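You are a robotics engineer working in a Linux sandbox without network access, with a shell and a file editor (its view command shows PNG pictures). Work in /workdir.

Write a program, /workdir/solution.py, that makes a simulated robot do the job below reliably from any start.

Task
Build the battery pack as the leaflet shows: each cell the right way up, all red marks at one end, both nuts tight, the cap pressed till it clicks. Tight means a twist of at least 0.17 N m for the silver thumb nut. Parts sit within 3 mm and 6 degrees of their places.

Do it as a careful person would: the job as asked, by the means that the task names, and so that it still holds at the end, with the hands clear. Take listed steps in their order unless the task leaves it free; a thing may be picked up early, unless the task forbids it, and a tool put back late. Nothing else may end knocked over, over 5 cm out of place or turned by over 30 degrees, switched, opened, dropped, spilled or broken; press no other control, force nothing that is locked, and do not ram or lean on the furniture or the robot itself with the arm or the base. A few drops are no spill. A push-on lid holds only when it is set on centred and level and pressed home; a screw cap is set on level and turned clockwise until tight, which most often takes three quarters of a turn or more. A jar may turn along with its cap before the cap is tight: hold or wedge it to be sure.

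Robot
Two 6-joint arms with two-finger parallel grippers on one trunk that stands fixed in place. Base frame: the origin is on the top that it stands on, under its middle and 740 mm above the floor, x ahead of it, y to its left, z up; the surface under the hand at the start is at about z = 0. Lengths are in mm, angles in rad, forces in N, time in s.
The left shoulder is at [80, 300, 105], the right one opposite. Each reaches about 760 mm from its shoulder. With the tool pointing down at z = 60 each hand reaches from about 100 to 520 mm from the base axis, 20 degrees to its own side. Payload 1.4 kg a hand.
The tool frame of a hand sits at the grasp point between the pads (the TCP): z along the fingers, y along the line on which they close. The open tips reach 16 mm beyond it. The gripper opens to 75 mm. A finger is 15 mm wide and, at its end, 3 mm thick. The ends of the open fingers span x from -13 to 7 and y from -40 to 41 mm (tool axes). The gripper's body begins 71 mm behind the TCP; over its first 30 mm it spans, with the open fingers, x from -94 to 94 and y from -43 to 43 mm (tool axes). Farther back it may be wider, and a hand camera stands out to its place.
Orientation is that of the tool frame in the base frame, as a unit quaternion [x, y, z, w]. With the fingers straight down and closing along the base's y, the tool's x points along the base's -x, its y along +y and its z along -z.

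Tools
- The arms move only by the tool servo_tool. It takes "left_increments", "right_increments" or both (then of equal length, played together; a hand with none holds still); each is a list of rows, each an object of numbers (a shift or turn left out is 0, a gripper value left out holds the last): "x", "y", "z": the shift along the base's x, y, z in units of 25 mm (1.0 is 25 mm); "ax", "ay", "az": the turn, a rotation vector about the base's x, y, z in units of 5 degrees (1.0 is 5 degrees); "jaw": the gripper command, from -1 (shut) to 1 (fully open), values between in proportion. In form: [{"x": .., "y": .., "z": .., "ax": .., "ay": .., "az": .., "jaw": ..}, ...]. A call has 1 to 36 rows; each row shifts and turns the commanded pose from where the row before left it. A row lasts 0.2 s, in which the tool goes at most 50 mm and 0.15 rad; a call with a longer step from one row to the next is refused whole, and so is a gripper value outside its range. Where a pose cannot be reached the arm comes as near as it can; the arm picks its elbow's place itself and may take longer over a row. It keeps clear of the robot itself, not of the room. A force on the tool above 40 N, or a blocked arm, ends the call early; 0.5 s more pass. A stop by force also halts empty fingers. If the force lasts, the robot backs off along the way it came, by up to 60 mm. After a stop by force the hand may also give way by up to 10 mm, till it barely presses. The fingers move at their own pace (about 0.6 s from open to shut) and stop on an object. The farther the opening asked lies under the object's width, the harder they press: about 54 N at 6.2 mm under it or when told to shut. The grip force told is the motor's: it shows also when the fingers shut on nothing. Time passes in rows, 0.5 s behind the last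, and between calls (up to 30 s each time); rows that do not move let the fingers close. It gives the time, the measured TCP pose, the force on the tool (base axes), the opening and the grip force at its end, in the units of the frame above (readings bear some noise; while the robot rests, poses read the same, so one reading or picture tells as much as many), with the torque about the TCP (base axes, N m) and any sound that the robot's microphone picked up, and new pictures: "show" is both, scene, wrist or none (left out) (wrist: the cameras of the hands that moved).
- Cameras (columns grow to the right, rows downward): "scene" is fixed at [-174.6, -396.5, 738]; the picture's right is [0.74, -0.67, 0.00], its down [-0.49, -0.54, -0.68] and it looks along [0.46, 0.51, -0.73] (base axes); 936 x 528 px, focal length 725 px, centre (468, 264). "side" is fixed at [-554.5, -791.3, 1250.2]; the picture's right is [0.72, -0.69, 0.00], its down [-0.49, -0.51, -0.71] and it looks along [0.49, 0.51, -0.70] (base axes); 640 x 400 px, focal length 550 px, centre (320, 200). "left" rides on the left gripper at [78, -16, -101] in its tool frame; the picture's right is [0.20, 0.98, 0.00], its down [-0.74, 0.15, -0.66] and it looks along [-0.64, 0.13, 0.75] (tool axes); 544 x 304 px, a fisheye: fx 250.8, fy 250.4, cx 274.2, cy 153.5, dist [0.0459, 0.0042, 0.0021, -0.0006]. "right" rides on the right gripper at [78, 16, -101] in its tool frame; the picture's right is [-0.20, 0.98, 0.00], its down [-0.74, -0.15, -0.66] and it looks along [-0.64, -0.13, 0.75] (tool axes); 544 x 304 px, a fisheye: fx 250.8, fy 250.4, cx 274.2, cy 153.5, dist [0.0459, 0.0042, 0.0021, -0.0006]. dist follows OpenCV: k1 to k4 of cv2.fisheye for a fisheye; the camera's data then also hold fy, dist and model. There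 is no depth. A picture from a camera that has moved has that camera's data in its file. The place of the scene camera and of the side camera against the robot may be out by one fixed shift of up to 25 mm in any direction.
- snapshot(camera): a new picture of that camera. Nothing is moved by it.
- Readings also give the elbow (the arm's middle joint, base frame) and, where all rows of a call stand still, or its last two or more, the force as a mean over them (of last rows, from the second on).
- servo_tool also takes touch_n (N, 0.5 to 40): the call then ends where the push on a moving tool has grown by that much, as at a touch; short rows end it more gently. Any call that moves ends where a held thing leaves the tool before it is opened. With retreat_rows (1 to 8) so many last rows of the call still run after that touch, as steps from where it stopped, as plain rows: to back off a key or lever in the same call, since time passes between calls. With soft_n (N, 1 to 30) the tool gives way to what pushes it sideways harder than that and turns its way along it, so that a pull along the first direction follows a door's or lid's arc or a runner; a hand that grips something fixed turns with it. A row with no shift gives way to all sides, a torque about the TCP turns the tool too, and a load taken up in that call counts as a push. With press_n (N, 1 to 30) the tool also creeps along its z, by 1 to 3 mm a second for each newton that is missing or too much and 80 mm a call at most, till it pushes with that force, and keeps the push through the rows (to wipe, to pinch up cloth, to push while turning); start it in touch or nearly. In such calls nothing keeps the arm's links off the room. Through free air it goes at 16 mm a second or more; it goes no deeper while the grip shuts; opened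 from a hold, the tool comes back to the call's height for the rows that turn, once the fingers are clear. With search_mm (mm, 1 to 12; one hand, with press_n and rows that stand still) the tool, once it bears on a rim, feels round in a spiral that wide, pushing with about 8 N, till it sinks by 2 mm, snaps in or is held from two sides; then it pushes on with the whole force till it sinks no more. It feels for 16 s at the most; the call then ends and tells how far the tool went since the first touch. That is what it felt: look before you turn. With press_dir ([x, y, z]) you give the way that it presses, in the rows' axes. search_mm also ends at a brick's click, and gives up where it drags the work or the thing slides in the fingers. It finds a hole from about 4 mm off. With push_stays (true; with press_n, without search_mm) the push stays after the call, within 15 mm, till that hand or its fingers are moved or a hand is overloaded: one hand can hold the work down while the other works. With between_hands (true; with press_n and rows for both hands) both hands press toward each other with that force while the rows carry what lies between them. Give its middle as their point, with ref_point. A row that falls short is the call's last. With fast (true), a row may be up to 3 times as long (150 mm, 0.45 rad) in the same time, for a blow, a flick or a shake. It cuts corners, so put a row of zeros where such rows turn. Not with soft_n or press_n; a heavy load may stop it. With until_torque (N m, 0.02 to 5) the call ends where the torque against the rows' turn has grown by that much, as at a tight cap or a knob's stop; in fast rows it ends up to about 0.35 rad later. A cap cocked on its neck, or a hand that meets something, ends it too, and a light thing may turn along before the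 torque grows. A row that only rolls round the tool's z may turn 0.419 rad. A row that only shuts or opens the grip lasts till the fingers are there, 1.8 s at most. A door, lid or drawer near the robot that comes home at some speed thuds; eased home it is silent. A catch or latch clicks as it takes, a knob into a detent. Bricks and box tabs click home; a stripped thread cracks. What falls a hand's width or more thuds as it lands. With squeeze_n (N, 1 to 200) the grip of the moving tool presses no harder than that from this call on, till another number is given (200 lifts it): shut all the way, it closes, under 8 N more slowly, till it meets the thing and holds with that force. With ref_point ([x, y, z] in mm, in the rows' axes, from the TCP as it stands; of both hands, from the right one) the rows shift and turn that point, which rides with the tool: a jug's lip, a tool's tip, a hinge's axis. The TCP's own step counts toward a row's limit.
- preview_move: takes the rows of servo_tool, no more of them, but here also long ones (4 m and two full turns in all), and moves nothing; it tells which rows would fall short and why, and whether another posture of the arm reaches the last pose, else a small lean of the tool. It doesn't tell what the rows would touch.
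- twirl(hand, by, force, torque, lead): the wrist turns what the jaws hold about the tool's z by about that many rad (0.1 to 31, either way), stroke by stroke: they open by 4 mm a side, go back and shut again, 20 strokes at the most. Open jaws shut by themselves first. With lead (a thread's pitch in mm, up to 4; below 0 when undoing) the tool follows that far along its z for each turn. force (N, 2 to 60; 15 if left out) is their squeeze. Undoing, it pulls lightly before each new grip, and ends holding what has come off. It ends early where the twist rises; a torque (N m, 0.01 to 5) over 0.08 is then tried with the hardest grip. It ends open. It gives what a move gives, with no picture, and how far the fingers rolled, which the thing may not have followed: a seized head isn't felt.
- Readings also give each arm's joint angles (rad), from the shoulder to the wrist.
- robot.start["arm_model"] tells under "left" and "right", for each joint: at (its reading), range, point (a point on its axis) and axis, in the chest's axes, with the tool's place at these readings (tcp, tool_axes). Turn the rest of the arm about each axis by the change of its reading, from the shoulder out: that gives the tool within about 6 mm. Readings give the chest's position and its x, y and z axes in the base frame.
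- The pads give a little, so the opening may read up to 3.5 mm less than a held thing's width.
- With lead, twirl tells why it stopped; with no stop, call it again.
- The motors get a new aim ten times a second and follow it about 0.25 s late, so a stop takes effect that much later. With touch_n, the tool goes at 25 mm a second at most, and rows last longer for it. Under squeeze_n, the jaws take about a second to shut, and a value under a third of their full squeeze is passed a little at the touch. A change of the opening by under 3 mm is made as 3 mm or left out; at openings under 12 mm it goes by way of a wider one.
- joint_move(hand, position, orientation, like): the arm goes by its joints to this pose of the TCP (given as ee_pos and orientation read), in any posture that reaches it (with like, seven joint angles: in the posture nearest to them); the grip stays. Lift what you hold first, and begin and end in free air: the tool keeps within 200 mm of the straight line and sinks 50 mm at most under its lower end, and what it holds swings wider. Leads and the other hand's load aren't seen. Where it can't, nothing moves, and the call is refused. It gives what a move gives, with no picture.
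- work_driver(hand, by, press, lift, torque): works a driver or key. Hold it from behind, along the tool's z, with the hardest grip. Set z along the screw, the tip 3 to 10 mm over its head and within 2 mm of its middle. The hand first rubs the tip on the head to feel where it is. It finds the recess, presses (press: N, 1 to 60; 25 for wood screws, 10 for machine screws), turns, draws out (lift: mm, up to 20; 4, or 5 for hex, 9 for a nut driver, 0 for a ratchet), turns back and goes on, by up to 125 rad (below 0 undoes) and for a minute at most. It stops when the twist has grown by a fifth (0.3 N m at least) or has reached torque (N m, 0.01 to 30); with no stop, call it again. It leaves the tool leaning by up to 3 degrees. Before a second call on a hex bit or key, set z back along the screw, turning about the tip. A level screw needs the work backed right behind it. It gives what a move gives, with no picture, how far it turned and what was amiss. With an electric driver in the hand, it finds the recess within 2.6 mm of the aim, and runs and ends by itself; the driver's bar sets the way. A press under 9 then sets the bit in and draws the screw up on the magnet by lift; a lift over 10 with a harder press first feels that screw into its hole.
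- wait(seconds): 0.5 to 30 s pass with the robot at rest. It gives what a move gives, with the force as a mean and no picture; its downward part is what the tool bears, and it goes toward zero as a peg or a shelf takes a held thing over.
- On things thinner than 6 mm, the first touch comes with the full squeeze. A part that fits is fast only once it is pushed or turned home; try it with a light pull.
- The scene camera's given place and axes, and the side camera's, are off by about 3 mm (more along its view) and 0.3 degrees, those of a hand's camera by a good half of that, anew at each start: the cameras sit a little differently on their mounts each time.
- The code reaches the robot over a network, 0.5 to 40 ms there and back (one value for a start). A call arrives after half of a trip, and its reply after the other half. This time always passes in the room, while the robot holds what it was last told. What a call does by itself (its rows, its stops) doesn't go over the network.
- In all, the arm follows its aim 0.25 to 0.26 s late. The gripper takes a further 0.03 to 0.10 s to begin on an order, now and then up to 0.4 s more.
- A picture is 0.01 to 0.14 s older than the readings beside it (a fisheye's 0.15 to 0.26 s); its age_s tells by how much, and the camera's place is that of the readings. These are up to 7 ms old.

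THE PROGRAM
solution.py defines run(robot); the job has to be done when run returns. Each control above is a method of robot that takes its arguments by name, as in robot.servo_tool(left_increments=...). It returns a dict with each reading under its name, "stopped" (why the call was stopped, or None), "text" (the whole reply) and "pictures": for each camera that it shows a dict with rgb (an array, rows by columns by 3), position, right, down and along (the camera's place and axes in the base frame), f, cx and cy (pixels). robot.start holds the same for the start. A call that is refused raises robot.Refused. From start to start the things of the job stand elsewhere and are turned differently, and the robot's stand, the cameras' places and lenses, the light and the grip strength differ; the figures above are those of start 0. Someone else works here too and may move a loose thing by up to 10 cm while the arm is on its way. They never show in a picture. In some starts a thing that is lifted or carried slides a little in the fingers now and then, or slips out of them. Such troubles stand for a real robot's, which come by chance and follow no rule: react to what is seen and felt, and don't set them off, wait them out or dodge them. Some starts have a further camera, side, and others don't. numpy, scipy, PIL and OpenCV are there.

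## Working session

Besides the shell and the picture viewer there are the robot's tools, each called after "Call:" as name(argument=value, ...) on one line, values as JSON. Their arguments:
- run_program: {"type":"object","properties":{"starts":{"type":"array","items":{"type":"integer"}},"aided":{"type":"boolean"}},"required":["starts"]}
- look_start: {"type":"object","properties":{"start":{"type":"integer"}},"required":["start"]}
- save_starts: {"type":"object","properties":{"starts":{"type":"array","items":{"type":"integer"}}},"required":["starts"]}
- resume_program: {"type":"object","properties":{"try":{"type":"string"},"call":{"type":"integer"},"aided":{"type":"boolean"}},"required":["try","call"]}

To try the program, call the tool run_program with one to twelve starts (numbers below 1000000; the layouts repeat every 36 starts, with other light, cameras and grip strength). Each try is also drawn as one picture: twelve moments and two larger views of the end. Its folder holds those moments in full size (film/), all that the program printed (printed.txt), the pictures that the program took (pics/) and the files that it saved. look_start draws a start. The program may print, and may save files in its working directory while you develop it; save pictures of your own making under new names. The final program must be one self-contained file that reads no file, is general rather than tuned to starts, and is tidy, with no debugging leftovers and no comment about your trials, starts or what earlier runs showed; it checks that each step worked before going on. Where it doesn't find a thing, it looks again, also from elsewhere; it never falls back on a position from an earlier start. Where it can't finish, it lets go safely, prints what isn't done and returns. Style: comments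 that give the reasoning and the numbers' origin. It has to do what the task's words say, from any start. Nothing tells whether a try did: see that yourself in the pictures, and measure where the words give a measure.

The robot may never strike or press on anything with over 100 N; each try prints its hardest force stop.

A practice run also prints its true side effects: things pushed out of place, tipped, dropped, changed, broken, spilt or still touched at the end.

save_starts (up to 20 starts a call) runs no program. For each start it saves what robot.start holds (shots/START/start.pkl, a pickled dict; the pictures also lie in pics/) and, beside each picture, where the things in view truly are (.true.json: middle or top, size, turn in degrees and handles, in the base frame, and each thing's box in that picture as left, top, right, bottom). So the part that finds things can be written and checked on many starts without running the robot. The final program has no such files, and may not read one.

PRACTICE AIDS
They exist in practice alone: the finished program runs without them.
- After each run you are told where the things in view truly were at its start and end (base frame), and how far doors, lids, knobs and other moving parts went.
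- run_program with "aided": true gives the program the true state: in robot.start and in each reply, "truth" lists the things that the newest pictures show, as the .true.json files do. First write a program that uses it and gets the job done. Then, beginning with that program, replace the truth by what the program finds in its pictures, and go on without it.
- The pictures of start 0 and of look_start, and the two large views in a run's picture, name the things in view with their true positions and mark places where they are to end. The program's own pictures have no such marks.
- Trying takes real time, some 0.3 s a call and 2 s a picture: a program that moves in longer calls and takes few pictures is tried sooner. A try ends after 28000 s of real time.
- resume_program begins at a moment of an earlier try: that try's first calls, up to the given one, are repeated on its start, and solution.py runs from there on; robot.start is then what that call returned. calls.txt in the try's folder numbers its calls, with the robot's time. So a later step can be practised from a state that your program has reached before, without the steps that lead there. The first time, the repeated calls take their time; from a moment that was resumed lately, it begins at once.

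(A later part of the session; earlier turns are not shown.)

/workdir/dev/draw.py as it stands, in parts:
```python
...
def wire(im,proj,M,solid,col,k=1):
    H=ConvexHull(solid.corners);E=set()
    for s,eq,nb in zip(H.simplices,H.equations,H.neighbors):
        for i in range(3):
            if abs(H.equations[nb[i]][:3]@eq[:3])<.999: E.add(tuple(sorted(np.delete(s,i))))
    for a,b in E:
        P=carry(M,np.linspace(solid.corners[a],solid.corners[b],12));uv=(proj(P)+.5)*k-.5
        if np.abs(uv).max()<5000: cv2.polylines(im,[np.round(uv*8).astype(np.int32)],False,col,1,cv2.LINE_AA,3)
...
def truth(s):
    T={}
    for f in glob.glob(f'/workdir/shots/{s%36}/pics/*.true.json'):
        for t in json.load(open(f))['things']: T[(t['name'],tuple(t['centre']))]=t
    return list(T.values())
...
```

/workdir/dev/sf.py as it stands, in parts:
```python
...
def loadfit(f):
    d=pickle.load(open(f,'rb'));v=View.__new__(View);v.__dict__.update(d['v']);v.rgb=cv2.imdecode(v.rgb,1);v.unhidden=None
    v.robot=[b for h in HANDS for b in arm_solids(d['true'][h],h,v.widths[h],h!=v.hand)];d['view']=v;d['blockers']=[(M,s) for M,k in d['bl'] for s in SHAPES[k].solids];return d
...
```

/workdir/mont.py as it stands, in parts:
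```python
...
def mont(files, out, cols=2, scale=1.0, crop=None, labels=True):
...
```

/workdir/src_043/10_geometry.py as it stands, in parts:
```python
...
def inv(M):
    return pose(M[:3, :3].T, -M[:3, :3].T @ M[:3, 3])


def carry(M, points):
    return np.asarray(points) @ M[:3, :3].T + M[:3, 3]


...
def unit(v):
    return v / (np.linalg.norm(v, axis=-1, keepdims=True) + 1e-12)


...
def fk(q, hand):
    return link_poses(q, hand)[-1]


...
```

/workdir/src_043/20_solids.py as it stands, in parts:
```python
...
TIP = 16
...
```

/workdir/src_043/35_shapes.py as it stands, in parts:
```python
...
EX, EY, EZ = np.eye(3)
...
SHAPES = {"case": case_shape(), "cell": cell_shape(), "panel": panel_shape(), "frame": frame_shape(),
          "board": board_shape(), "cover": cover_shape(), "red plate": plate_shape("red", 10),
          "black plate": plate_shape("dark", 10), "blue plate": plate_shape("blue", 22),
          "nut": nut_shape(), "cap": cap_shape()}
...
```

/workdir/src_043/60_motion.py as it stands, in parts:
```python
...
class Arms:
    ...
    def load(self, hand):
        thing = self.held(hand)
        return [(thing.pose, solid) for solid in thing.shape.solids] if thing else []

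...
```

View /workdir/v/a.png

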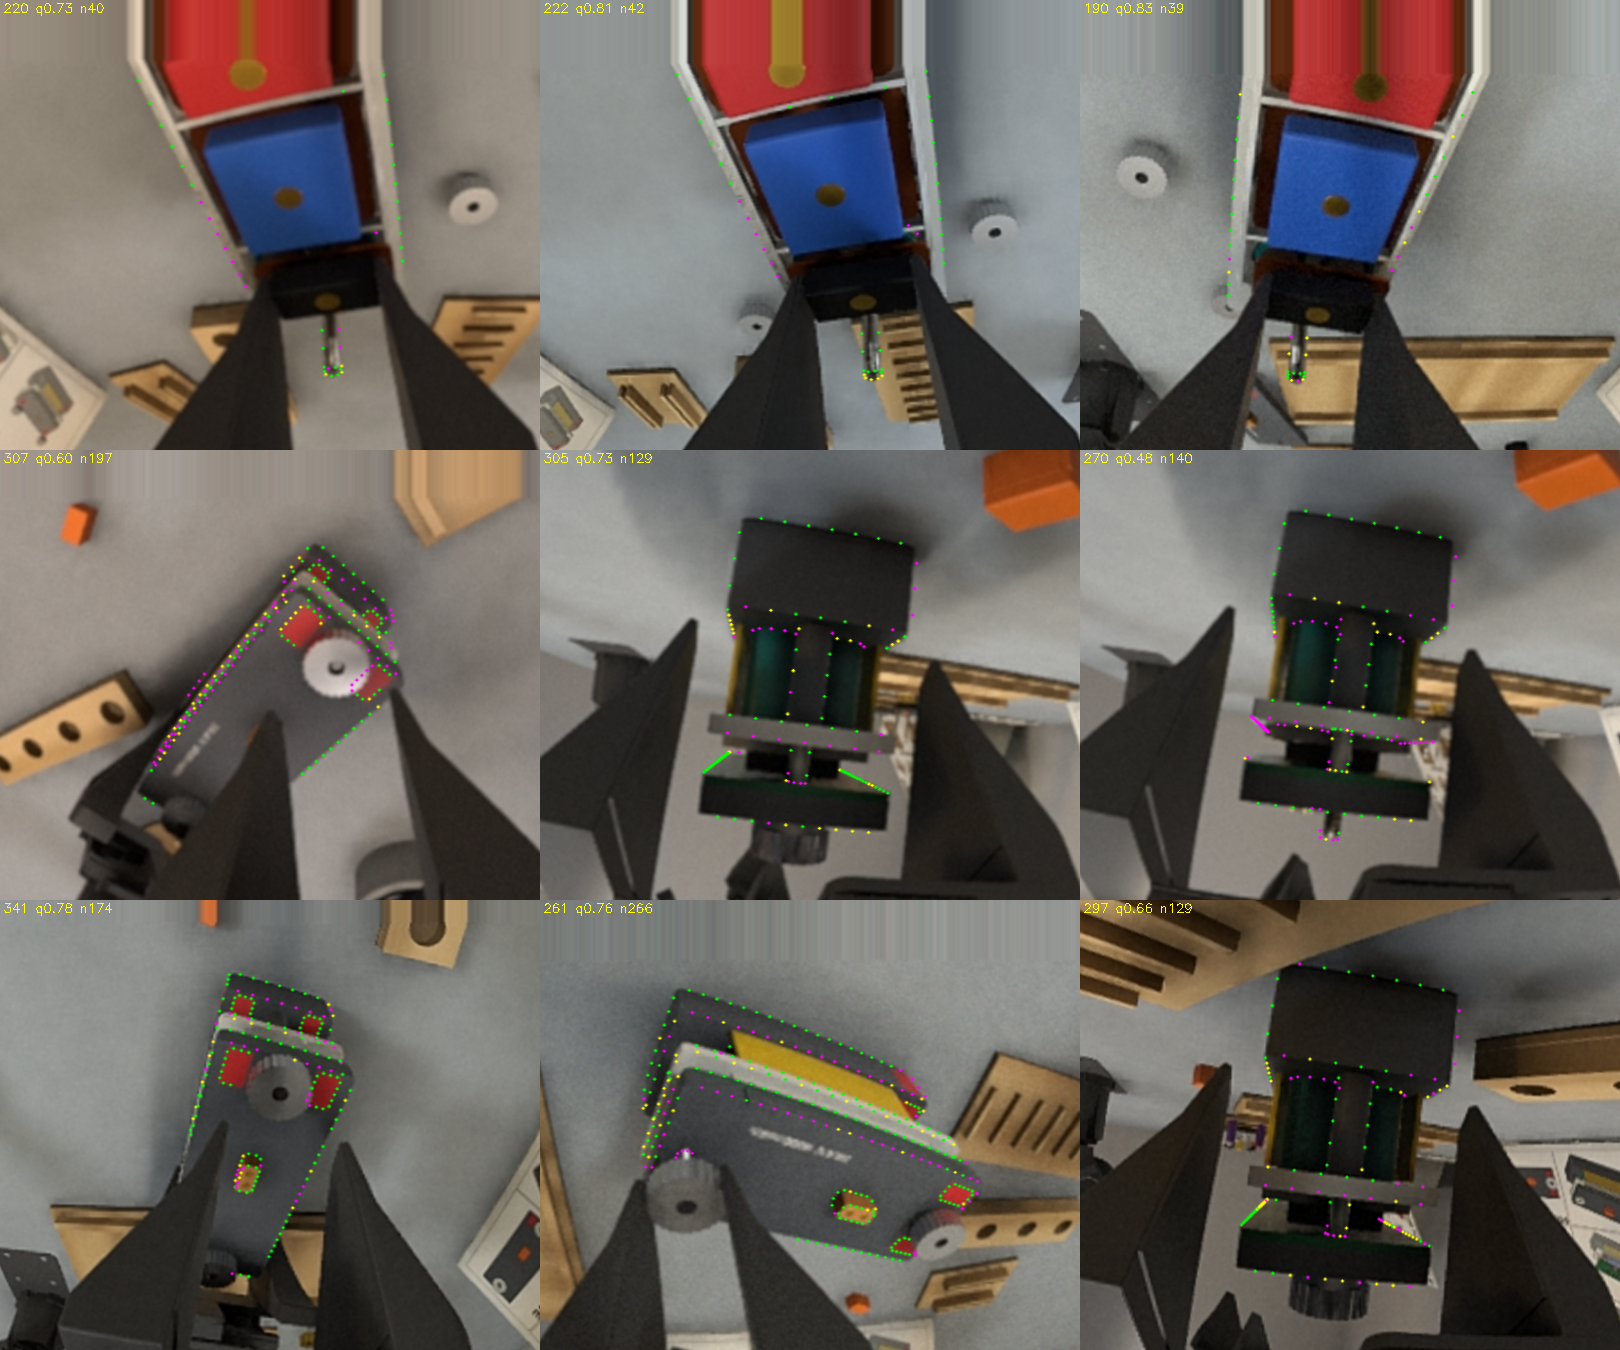

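```bash
cd /workdir && grep -nE "^(26[5-9]|27[0-2]) " runs/043_start25/trace.txt | cut -c1-330; echo; grep -B7 -A1 "FAILED" runs/043_start25/trace.txt | cut -c1-210 | head -60
```

```text
429:265 t439.3 attempt>fit>bring>hand_over>take>close_in>glide n2  r[357.3, -99.9, 263.5] F[-1, -1, -1] w32.0  
430:266 t440.0 attempt>fit>bring>hand_over>take>close_in>see>look n1 {'show': 'wrist'} r[357.2, -99.9, 263.6] F[0, 0, -1] w32.0  
432:267 t441.1 attempt>fit>bring>hand_over>take>close_in>glide n3  r[365.3, -85.1, 264.9] F[-1, -1, 0] w32.0  
433:268 t441.9 attempt>fit>bring>hand_over>take>close_in>settle n1  r[366.2, -83.0, 265.9] F[-1, 0, 0] w32.0  
434:269 t442.6 attempt>fit>bring>hand_over>take>close_in>settle n1  r[367.9, -81.4, 267.9] F[0, -1, 1] w32.0  
436:270 t443.2 attempt>fit>bring>hand_over>take>shut>jaws n2 {'squeeze_n': 200} r[368.6, -82.4, 266.4] F[-2, 1, 3] w17.0 stopped in row 1 (left hand): the held thing left the tool; the commanded pose is now the measured one stopped in row 1 (left hand): the held thing left the tool; the commanded pose is now the measured one
438:271 t444.4 attempt>back_off>jaws n2  l[367.7, -17.7, 300.3] F[0, 0, 0] w12.0  
439:272 t445.7 attempt>back_off>withdraw>glide n4  l[343.5, 14.7, 306.9] F[2, -3, 2] w12.0  

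171 t259.4 attempt>fit>bring>fetch>take>close_in>glide n3  l[202.7, 400.9, 41.6] F[-1, 0, 1] w31.8  
172 t260.1 attempt>fit>bring>fetch>take>close_in>settle n1  l[202.1, 399.7, 37.3] F[1, 2, 1] w31.8  
173 t260.9 attempt>fit>bring>fetch>take>close_in>settle n1  l[202.6, 399.9, 36.1] F[-2, 0, 1] w31.8  
   # grip miss [-0.1 -0.1 -0.6]
174 t262.0 attempt>fit>bring>fetch>take>shut>jaws n2 {'squeeze_n': 200} l[202.8, 399.5, 35.4] F[-2, -1, 1] w16.8  
   # width 16.8 of 18
175 t263.3 attempt>fit>bring>fetch>take>withdraw>glide n4  l[200.9, 398.7, 78.3] F[-1, -2, -2] w0.0 stopped in row 4 (left hand): the held thing left the tool; the commanded pose is now the measured one stopped
   # FAILED the cell slipped from the fingers
176 t264.5 attempt>back_off>jaws n2  l[200.9, 398.5, 78.1] F[0, 0, 0] w12.0  
--
216 t341.4 attempt>fit>bring>fetch>take>shut>jaws n2 {'squeeze_n': 200} l[194.4, 401.7, 34.0] F[0, -1, 0] w16.8  
   # width 16.8 of 18
217 t342.7 attempt>fit>bring>fetch>take>withdraw>glide n4  l[192.5, 400.3, 73.7] F[-1, 1, -2] w16.8  
218 t343.4 attempt>fit>bring>fetch>take>see>look n1 {'show': 'wrist'} l[192.5, 400.3, 73.7] F[0, 0, -1] w16.8  
   # fit50 l cell q0.87 n33 ok d[0.4, 0.3, 0.4] [0.5, -0.5, 0.0] sd[1.7, 0.7, 1.5]
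   # show [360. 122. 230.] [ 0.  -1.   0.2] 0.32
219 t346.0 attempt>fit>bring>hand_over>travel n20  l[215.5, 397.0, 124.5] F[1, 1, 0] w0.0 stopped in row 5 (left hand): the held thing left the tool; the commanded pose is now the measured one stopped in row 5 
   # FAILED the cell slipped from the fingers
220 t347.1 attempt>back_off>jaws n2  l[215.4, 396.8, 124.4] F[0, 0, 0] w12.0  
--
266 t440.0 attempt>fit>bring>hand_over>take>close_in>see>look n1 {'show': 'wrist'} r[357.2, -99.9, 263.6] F[0, 0, -1] w32.0  
   # fit56 r cell q0.69 n56 ok d[0.9, -0.5, -0.6] [0.2, 0.2, -0.1] sd[1.7, 1.0, 1.9]
267 t441.1 attempt>fit>bring>hand_over>take>close_in>glide n3  r[365.3, -85.1, 264.9] F[-1, -1, 0] w32.0  
268 t441.9 attempt>fit>bring>hand_over>take>close_in>settle n1  r[366.2, -83.0, 265.9] F[-1, 0, 0] w32.0  
269 t442.6 attempt>fit>bring>hand_over>take>close_in>settle n1  r[367.9, -81.4, 267.9] F[0, -1, 1] w32.0  
   # grip miss [-0.6  0.9  0.4]
270 t443.2 attempt>fit>bring>hand_over>take>shut>jaws n2 {'squeeze_n': 200} r[368.6, -82.4, 266.4] F[-2, 1, 3] w17.0 stopped in row 1 (left hand): the held thing left the tool; the commanded pose is now the mea
   # FAILED the cell slipped from the fingers
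271 t444.4 attempt>back_off>jaws n2  l[367.7, -17.7, 300.3] F[0, 0, 0] w12.0  
--
   # fit71 l cell q0.87 n55 ok d[0.8, -0.4, 0.5] [0.1, 0.6, -0.0] sd[2.1, 0.6, 1.5]
351 t602.7 attempt>fit>bring>fetch>take>close_in>glide n3  l[247.4, 326.2, 37.3] F[0, 0, 1] w31.8  
352 t603.4 attempt>fit>bring>fetch>take>close_in>settle n1  l[247.6, 324.7, 34.7] F[0, 1, 1] w31.8  
   # grip miss [ 0.6 -0.5 -1.3]
353 t604.5 attempt>fit>bring>fetch>take>shut>jaws n2 {'squeeze_n': 200} l[248.0, 324.9, 34.7] F[0, 0, 1] w16.8  
   # width 16.8 of 18
354 t606.0 attempt>fit>bring>fetch>take>withdraw>glide n4  l[245.1, 325.0, 75.2] F[1, 1, -2] w0.0 stopped in row 4 (left hand): the held thing left the tool; the commanded pose is now the measured one stopped i
   # FAILED the cell slipped from the fingers
355 t607.1 attempt>back_off>jaws n2  l[244.7, 324.8, 75.1] F[0, 1, -1] w12.0  
```

```bash
cd /workdir && grep -B5 -A1 "FAILED" runs/043_start28/trace.txt | cut -c1-250 | head -20; echo; grep -B4 "FAILED the cell" runs/043_start29/trace.txt | cut -c1-200 | head -40; cat dev/slides.py
```

```text
873 t1421.0 attempt>run_down>screw>sweep n36 {'until_torque': 0.3} r[229.9, -39.1, 114.7] F[3, 4, 2] w22.1  
874 t1428.8 attempt>run_down>screw>sweep n36 {'until_torque': 0.3} r[225.6, -37.8, 115.0] F[1, 3, 2] w22.1  
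875 t1439.4 attempt>run_down>screw>sweep n30 {'until_torque': 0.3} r[224.5, -34.5, 112.7] F[-1, 0, 0] w22.1  
   # stroke 229 None [-0.04, -0.04, 0.29] 93.1
876 t1440.5 attempt>run_down>screw>jaws n2  r[225.1, -34.2, 111.8] F[0, 0, 0] w35.3  
   # FAILED servo_tool was refused: row 1 steps farther than a row can; nothing moved
877 t1441.7 attempt>back_off>jaws n2  l[265.8, 85.6, 37.0] F[-1, 1, 0] w69.4  

   # grip miss [ 0.7 -0.6 -0.9]
162 t226.3 attempt>fit>bring>fetch>take>shut>jaws n2 {'squeeze_n': 200} l[187.1, 179.2, 31.0] F[0, 0, 1] w16.8  
   # width 16.8 of 18
163 t227.6 attempt>fit>bring>fetch>take>withdraw>glide n4  l[185.7, 178.8, 71.6] F[1, 1, -2] w0.0 stopped in row 4 (left hand): the held thing left the tool; the commanded pose is now the measured one
   # FAILED the cell slipped from the fingers
--
   # fit120 r cell q0.91 n11 BAD d[-0.2, -1.0, 0.3] [-0.1, -0.0, -0.1] sd[2.0, 2.1, 2.0]
370 t605.8 attempt>fit>bring>hand_over>take>close_in>glide n1  r[367.7, -69.5, 285.7] F[0, -1, 1] w31.8  
371 t606.5 attempt>fit>bring>hand_over>take>close_in>see>look n1 {'show': 'wrist'} r[367.7, -69.7, 285.7] F[-1, -1, 0] w31.8  
   # fit121 r cell q0.00 n0 BAD d[0.0, 0.0, 0.0] [0.0, 0.0, 0.0] sd[2.0, 2.1, 1.9]
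   # FAILED the cell is not where it was
--
   # fit123 r cell q0.84 n12 BAD d[-0.1, -1.5, 0.5] [-0.0, -0.1, -0.2] sd[2.0, 2.4, 1.9]
404 t707.5 attempt>fit>bring>hand_over>take>close_in>glide n1  r[343.0, -43.4, 227.8] F[-1, -1, -1] w32.1  
405 t708.2 attempt>fit>bring>hand_over>take>close_in>see>look n1 {'show': 'wrist'} r[342.9, -43.4, 227.8] F[-1, -1, 0] w32.1  
   # fit124 r cell q0.00 n0 BAD d[0.0, 0.0, 0.0] [0.0, 0.0, 0.0] sd[2.0, 2.3, 1.9]
   # FAILED the cell is not where it was
import pickle,glob,sys,re,numpy as np
for run in sorted(glob.glob(f'/workdir/runs/{sys.argv[1]}_start*')):
    out=[];step=0;last='';held=None;n=0
    for l in open(run+'/trace.txt').read().split('\n'):
        if 'STEP' in l: step=l.split()[2]
        if l[:1].isdigit() and 'preview' not in l: last=l
        if '# plan' in l or '# relocate' in l: held=re.match(r'\s+# \w+ (.*?) (left|right)',l)[1];n=0
        if 'slipped' in l: out.append(f'SLIP@{step}')
        m=re.match(r'\s+# fit(\d+) (\w) (.*) q([\d.]+) n(\d+) (\w+) d(\[.*?\]) (\[.*?\]) sd(\[.*\])',l)
        if m and m[3]==held and 'close_in' not in last and 'release' not in last and float(m[4])>.4 and int(m[5])>14:
            d=np.array(eval(m[7]));r=np.array(eval(m[8]));n+=1
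            if np.abs(d).max()>2.6 or np.abs(r).max()>4: out.append(f"{step}:{m[3]}#{n} {m[7]} {m[8]} q{m[4]}")
    print(run[-7:],*out,sep=' | ')
```

```bash
cd /workdir && cat > dev/inhand.py <<'EOF'
import sys;sys.path[:0]=['/workdir/dev','/workdir']
from sf import *
for run in sorted(glob.glob(f'/workdir/runs/{sys.argv[1]}_start*/')):
    out=[];last=-9
    for fn in sorted(glob.glob(run+'fits/*.pkl')):
        d=pickle.load(open(fn,'rb'));i=int(fn[-7:-4])
        if d['kind']!='cell' or d['held']!=d['v']['hand'] or d['q']<.4: continue
        P=inv(fk(d['true'][d['held']],d['held']))@d['pose']
        if abs(P[2,2])>.75: continue
        if i-last>2:
            T=inv(P);tip=carry(T,(-1.5,0,TIP));ax=P[:3,2];dn=unit(EZ-ax*ax[2])
            c=P[:3,3]-(-1.5,0,TIP)
            out.append(f"{i}:{-(c@dn):.1f}/{abs(tip[2]):.0f}/{np.degrees(np.arcsin(ax[2]*np.sign(ax[0]))):.0f}")
        last=i
    print(run.split('start')[1],*out)
EOF
./py dev/inhand.py 043; grep -E "plan cell|slipped" runs/043_start25/trace.txt | sed 's/^ *# //' | tr '\n' ';'; echo;  grep -E "plan cell|slipped" runs/043_start29/trace.txt | sed 's/^ *# //' | tr '\n' ';'; ./py dev/sf.py 043_start25,043_start24 k=3 w=150 h=130 c=4 kind=cell 47 48 49 50 53 54 55 56
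```

```text
24/ 43:1.6/30/12 58:2.4/30/11 89:0.6/31/24 120:2.2/30/12
25/ 50:3.4/30/-8 53:0.5/30/24 60:-5.3/30/26 96:0.8/31/24 109:4.7/30/0 122:-0.3/30/24
26/ 53:2.7/32/-9 66:1.0/30/12 97:1.6/30/12 116:-0.6/32/24
27/ 48:2.5/30/-8 61:1.6/30/-8 115:2.6/32/-8 128:2.6/31/12
28/ 54:2.1/29/-9 71:1.5/31/-17 102:1.6/30/13 115:1.9/30/13
29/ 46:3.1/31/12 59:2.6/31/-8 105:3.5/29/1 118:-0.2/30/24 122:-0.3/30/24 125:-7.0/31/30
30/ 55:2.3/30/-17 68:3.1/30/0 99:3.8/31/0 124:2.4/31/12
31/ 43:3.7/30/0 56:3.8/30/-8 87:3.7/28/1 118:2.7/31/12
32/ 48:3.3/30/0 61:2.8/30/-8 92:3.8/30/-8 105:4.2/30/0
33/ 48:2.3/30/-8 61:2.6/30/-8 92:1.3/30/12 105:2.9/29/12
34/ 55:2.1/30/-8 68:4.1/31/0 117:3.7/29/1 130:2.9/31/12
58/ 58:1.8/30/12 71:2.1/31/-0 104:1.1/32/12 117:3.2/30/-8
plan cell left 0.07 pitch 8 [-4.  0. 35.];plan cell left 0.34 pitch 8 [-4.  0. 35.];plan cell left 6.31 pitch 74 [-13.  -0.  36.];FAILED the cell slipped from the fingers;plan cell left 6.22 pitch 82 [-13.  -0.  34.];FAILED the cell slipped from the fingers;plan cell left 7.94 pitch 66 [-15.   0.  35.];FAILED the cell slipped from the fingers;plan cell right 7.04 pitch 114 [-15.   0.  25.];plan cell left 7.73 pitch 98 [-13.   0.  26.];FAILED the cell slipped from the fingers;plan cell left 8.45 pitch 0 [-0. -1. 34.];plan cell left 0.07 pitch 8 [-4.  0. 35.];plan cell left 10.39 pitch 114 [-15.   0. -35.];plan cell left 6.06 pitch 90 [-12.   0.  28.];plan cell left 10.96 pitch 114 [-15.   0. -35.];
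plan cell left 0.12 pitch 8 [-4.  0. 35.];plan cell left 0.36 pitch 8 [-3.  3. 35.];plan cell left 5.87 pitch 90 [-12.  -0.  32.];FAILED the cell slipped from the fingers;plan cell left 5.6 pitch 102 [-14.   0.  28.];plan cell left 6.3 pitch 98 [-13.   0.  26.];plan cell left 0.24 pitch 8 [-4. -1. 35.];plan cell left 0.58 pitch 16 [-5.  3. 35.];plan cell left 6.18 pitch 90 [-12.   0.  28.];plan cell left 7.73 pitch 114 [-15.   0.  25.];
```

View /workdir/v/a.png

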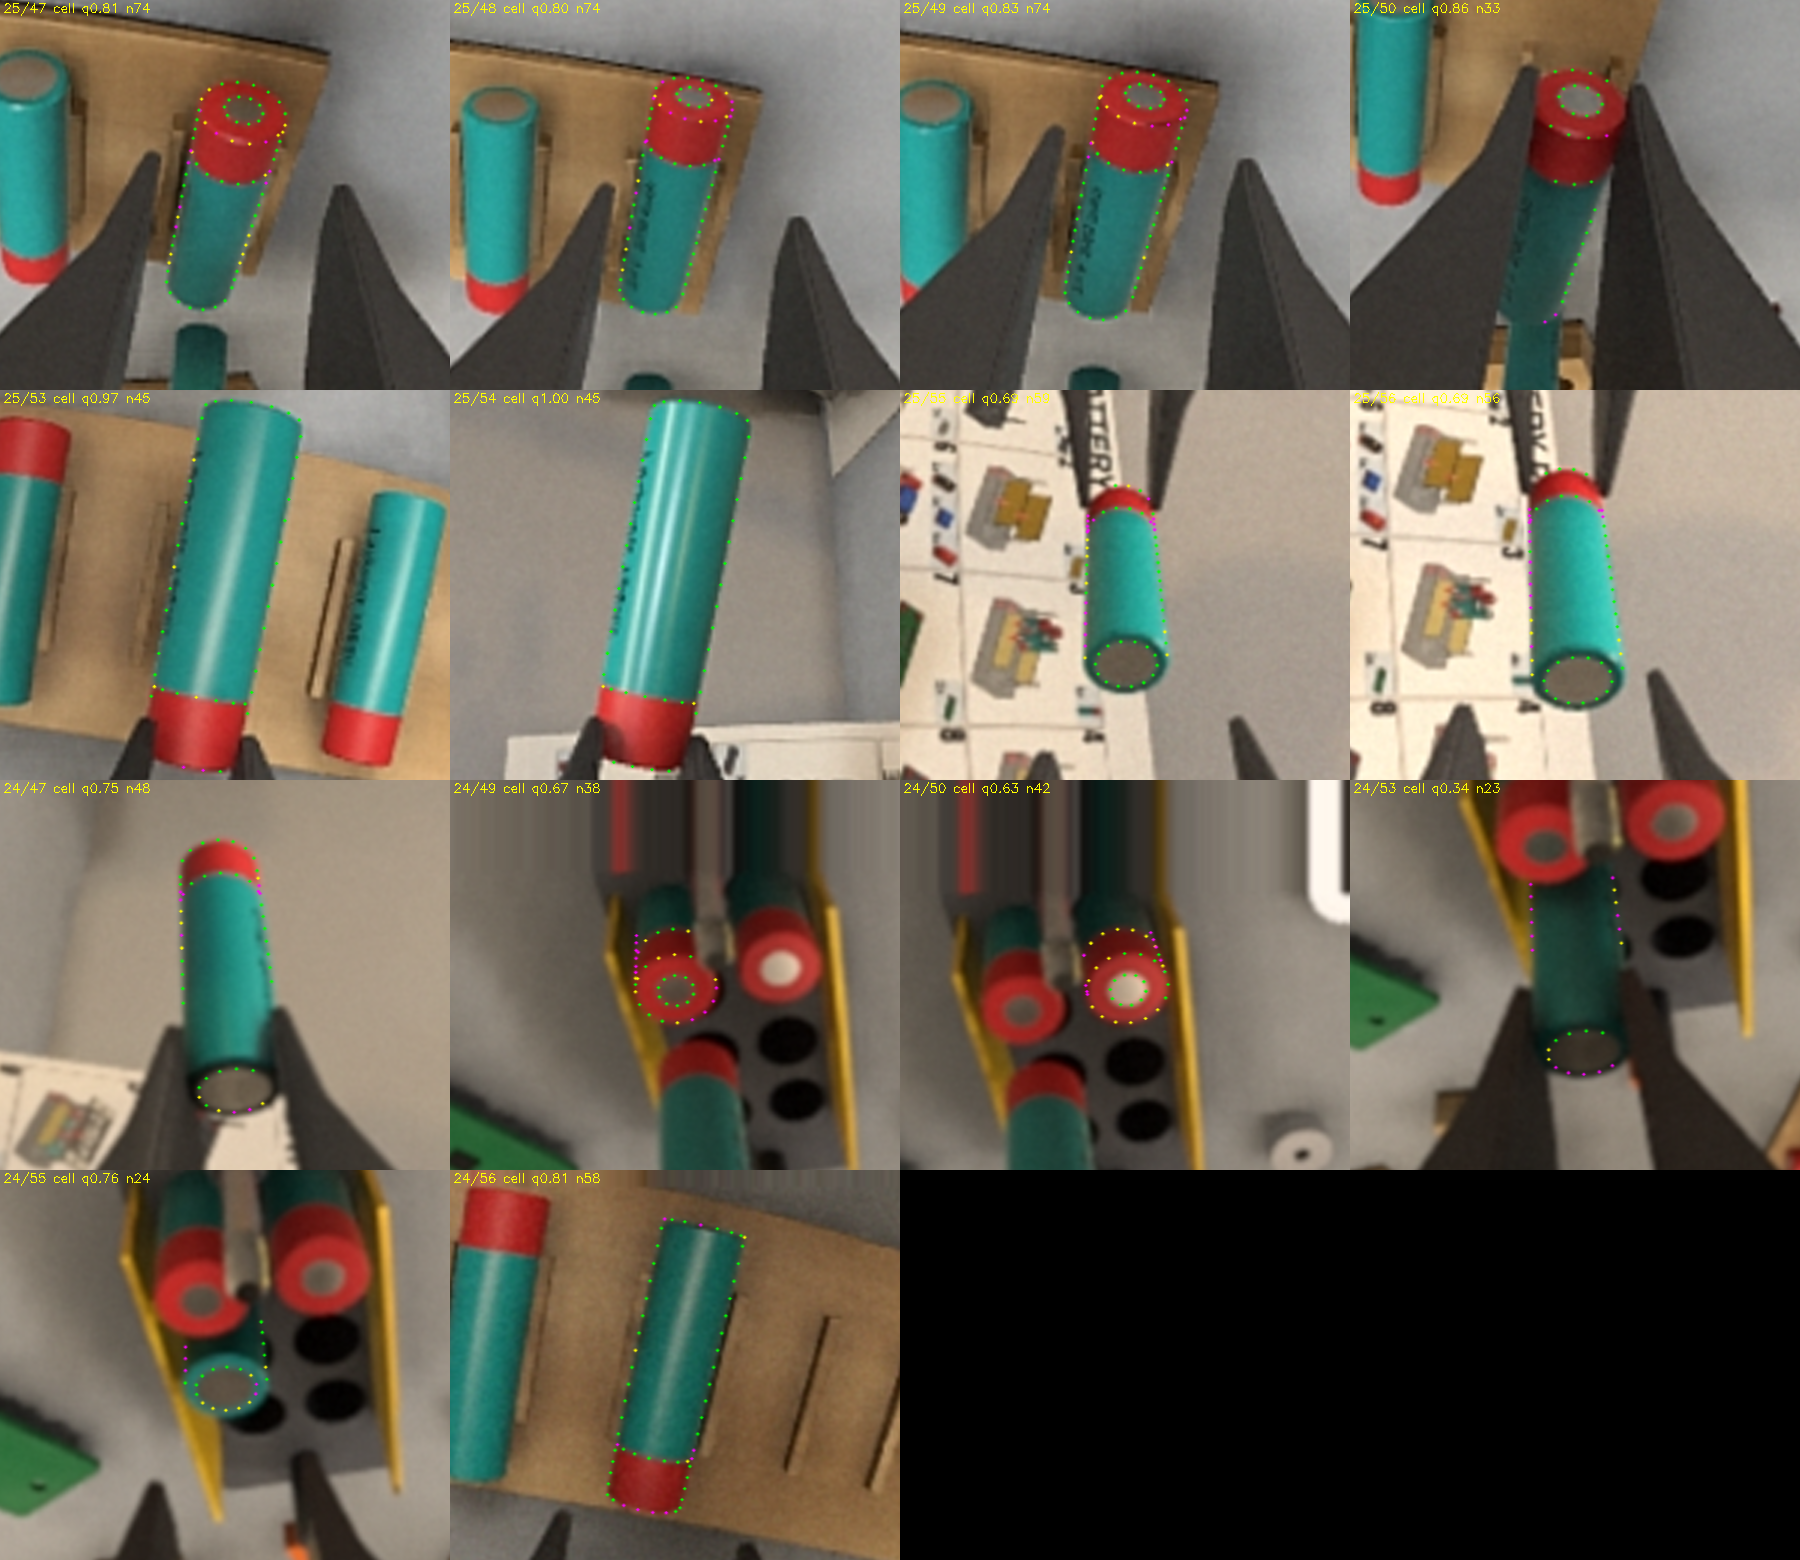

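```bash
cd /workdir && grep -n "WOOD_TOP" src/*.py | head; ./py - <<'EOF'
import sys;sys.path[:0]=['/workdir/dev']
from draw import *
for t in truth(25):
    if any(k in t['name'] for k in('cell','cradle','rack','tray','stand')): print(t['name'],t['centre'],t.get('size'),t.get('turn'))
EOF
./py dev/sf.py 043_start25 k=5 w=170 h=130 c=2 raw=1 50 53; sed -n '/^def terrain/,$p' src/50_survey.py
```

```text
src/50_survey.py:222:WOOD_TOP = 14       # the trays, racks and stands are about this high
src/50_survey.py:278:    return np.maximum(np.minimum(unknown * (8 + 2.4 * inward), 300), wooden * WOOD_TOP)
src/60_motion.py:45:        self.wood = land[land[:, 2] == WOOD_TOP]
src/60_motion.py:46:        self.hard = np.concatenate(clouds + [land[(land[:, 2] > 0) & (land[:, 2] != WOOD_TOP)]])
src/60_motion.py:179:            return min(room.clearance(q, width, load), low - WOOD_TOP + 12, own_gap(fk(q, hand), q, hand))
cell case [297.0, 80.0, 51.0] [140.0, 58.0, 102.0] None
teal cell [270.0, 487.0, 33.0] [18.0, 18.0, 65.0] None
teal cell [322.0, 350.0, 33.0] [18.0, 18.0, 65.0] None
teal cell [238.0, 375.0, 15.0] [18.0, 18.0, 65.0] None
teal cell [221.0, 333.0, 15.0] [18.0, 18.0, 65.0] None
teal cell [377.0, 254.0, 39.0] [18.0, 18.0, 65.0] None
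teal cell [379.0, 209.0, 39.0] [18.0, 18.0, 65.0] None
teal cell [204.0, 289.0, 15.0] [18.0, 18.0, 65.0] None
teal cell [189.0, 249.0, 15.0] [18.0, 18.0, 65.0] None
white cell frame [162.0, -128.0, 13.0] [140.0, 58.0, 10.0] None
def terrain(views, bodies):
    """A height for each cell of the map that all else than the parts is taken to stay under."""
    table, wood, weight = np.zeros((3,) + MAP_XY.shape[:2], np.float32)
    under = np.zeros(MAP_XY.shape[:2], np.uint8)
    outlines = [carry(M, solid.corners) for M, solid in bodies]
    for corners in outlines:
        fill(under, corners, 1)
    for view in views:
        parts = np.zeros(view.rgb.shape[:2], np.uint8)
        for corners in outlines:
            uv = view.project((corners[:, None] + corners).reshape(-1, 3) / 2)
            if view.inside(uv, -20).any():
                cv2.fillConvexPoly(parts, cv2.convexHull(np.rint(uv).astype(np.int32)), 1)
        window, uv, seen = map_pixels(view, 4)
        seen = seen * (sample(cv2.dilate(parts, np.ones((7, 7))), uv) == 0) * (0.15 if view.dazzled() else 1)
        table[window] += seen * sample(view.colour("table"), uv)
        wood[window] += seen * sample(view.colour("wood"), uv)
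        weight[window] += seen
    under = cv2.dilate(under, np.ones((7, 7))) > 0
    table, wood = table / (weight + 1e-3), wood / (weight + 1e-3)
    unknown = ((table + wood < 0.5) & ~under).astype(np.uint8)
    unknown = cv2.morphologyEx(unknown, cv2.MORPH_OPEN, np.ones((3, 3)))
    # Pale paper passes for table, so a leaflet, far off and wide, is taken to fill all behind its front.
    far = cv2.morphologyEx(unknown * (MAP_XY[..., 0] > 470), cv2.MORPH_CLOSE, np.ones((5, 21)))
    front = cv2.morphologyEx(np.maximum.accumulate(far, 0), cv2.MORPH_OPEN, np.ones((1, 100)))
    unknown |= front
    # Things stand no taller than they look wide from several sides; the leaflet slopes at some 65 degrees.
    inward = cv2.distanceTransform(unknown, cv2.DIST_L2, 5) * CELL
    wooden = cv2.morphologyEx(((wood > 0.4) & ~under).astype(np.uint8), cv2.MORPH_OPEN, np.ones((2, 2)))
    return np.maximum(np.minimum(unknown * (8 + 2.4 * inward), 300), wooden * WOOD_TOP)
```

View /workdir/v/a.png

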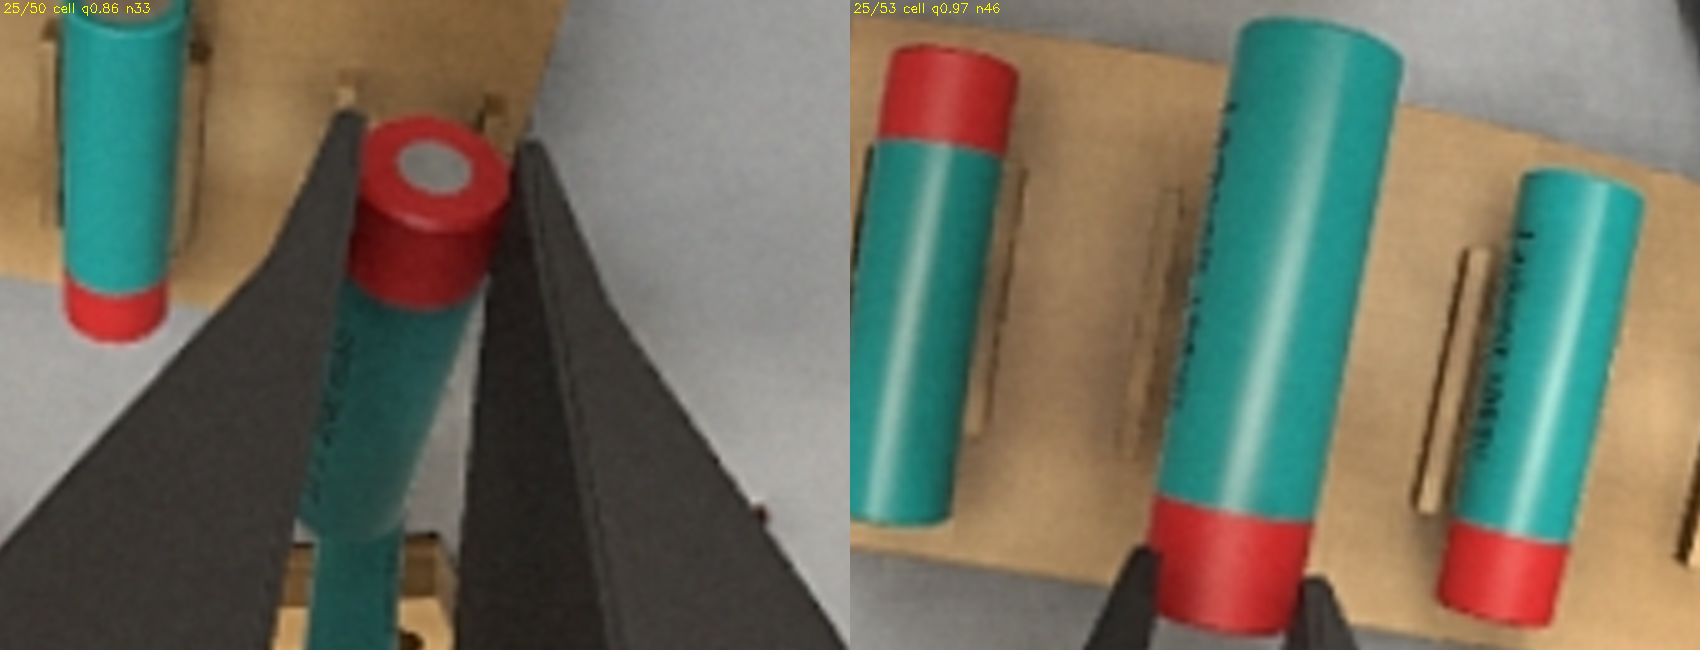

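```bash
cd /workdir && ./py - <<'EOF'
import sys;sys.path[:0]=['/workdir/dev','/workdir']
from sf import *
ims=[]
for i in (119,120,121,122,123,124):
    d=loadfit(f'/workdir/runs/043_start29/fits/{i:03d}.pkl');v=d['view'];im=v.rgb[...,::-1].copy()
    for s in SHAPES['cell'].solids: wire(im,v.project,d['guess'],s,(0,255,255))
    cv2.putText(im,f"{i} {v.hand}",(3,12),0,.5,(0,255,255));ims.append(im)
mont(ims,'/workdir/v/a.png',3,1)
EOF
```

```text
(no output)
```

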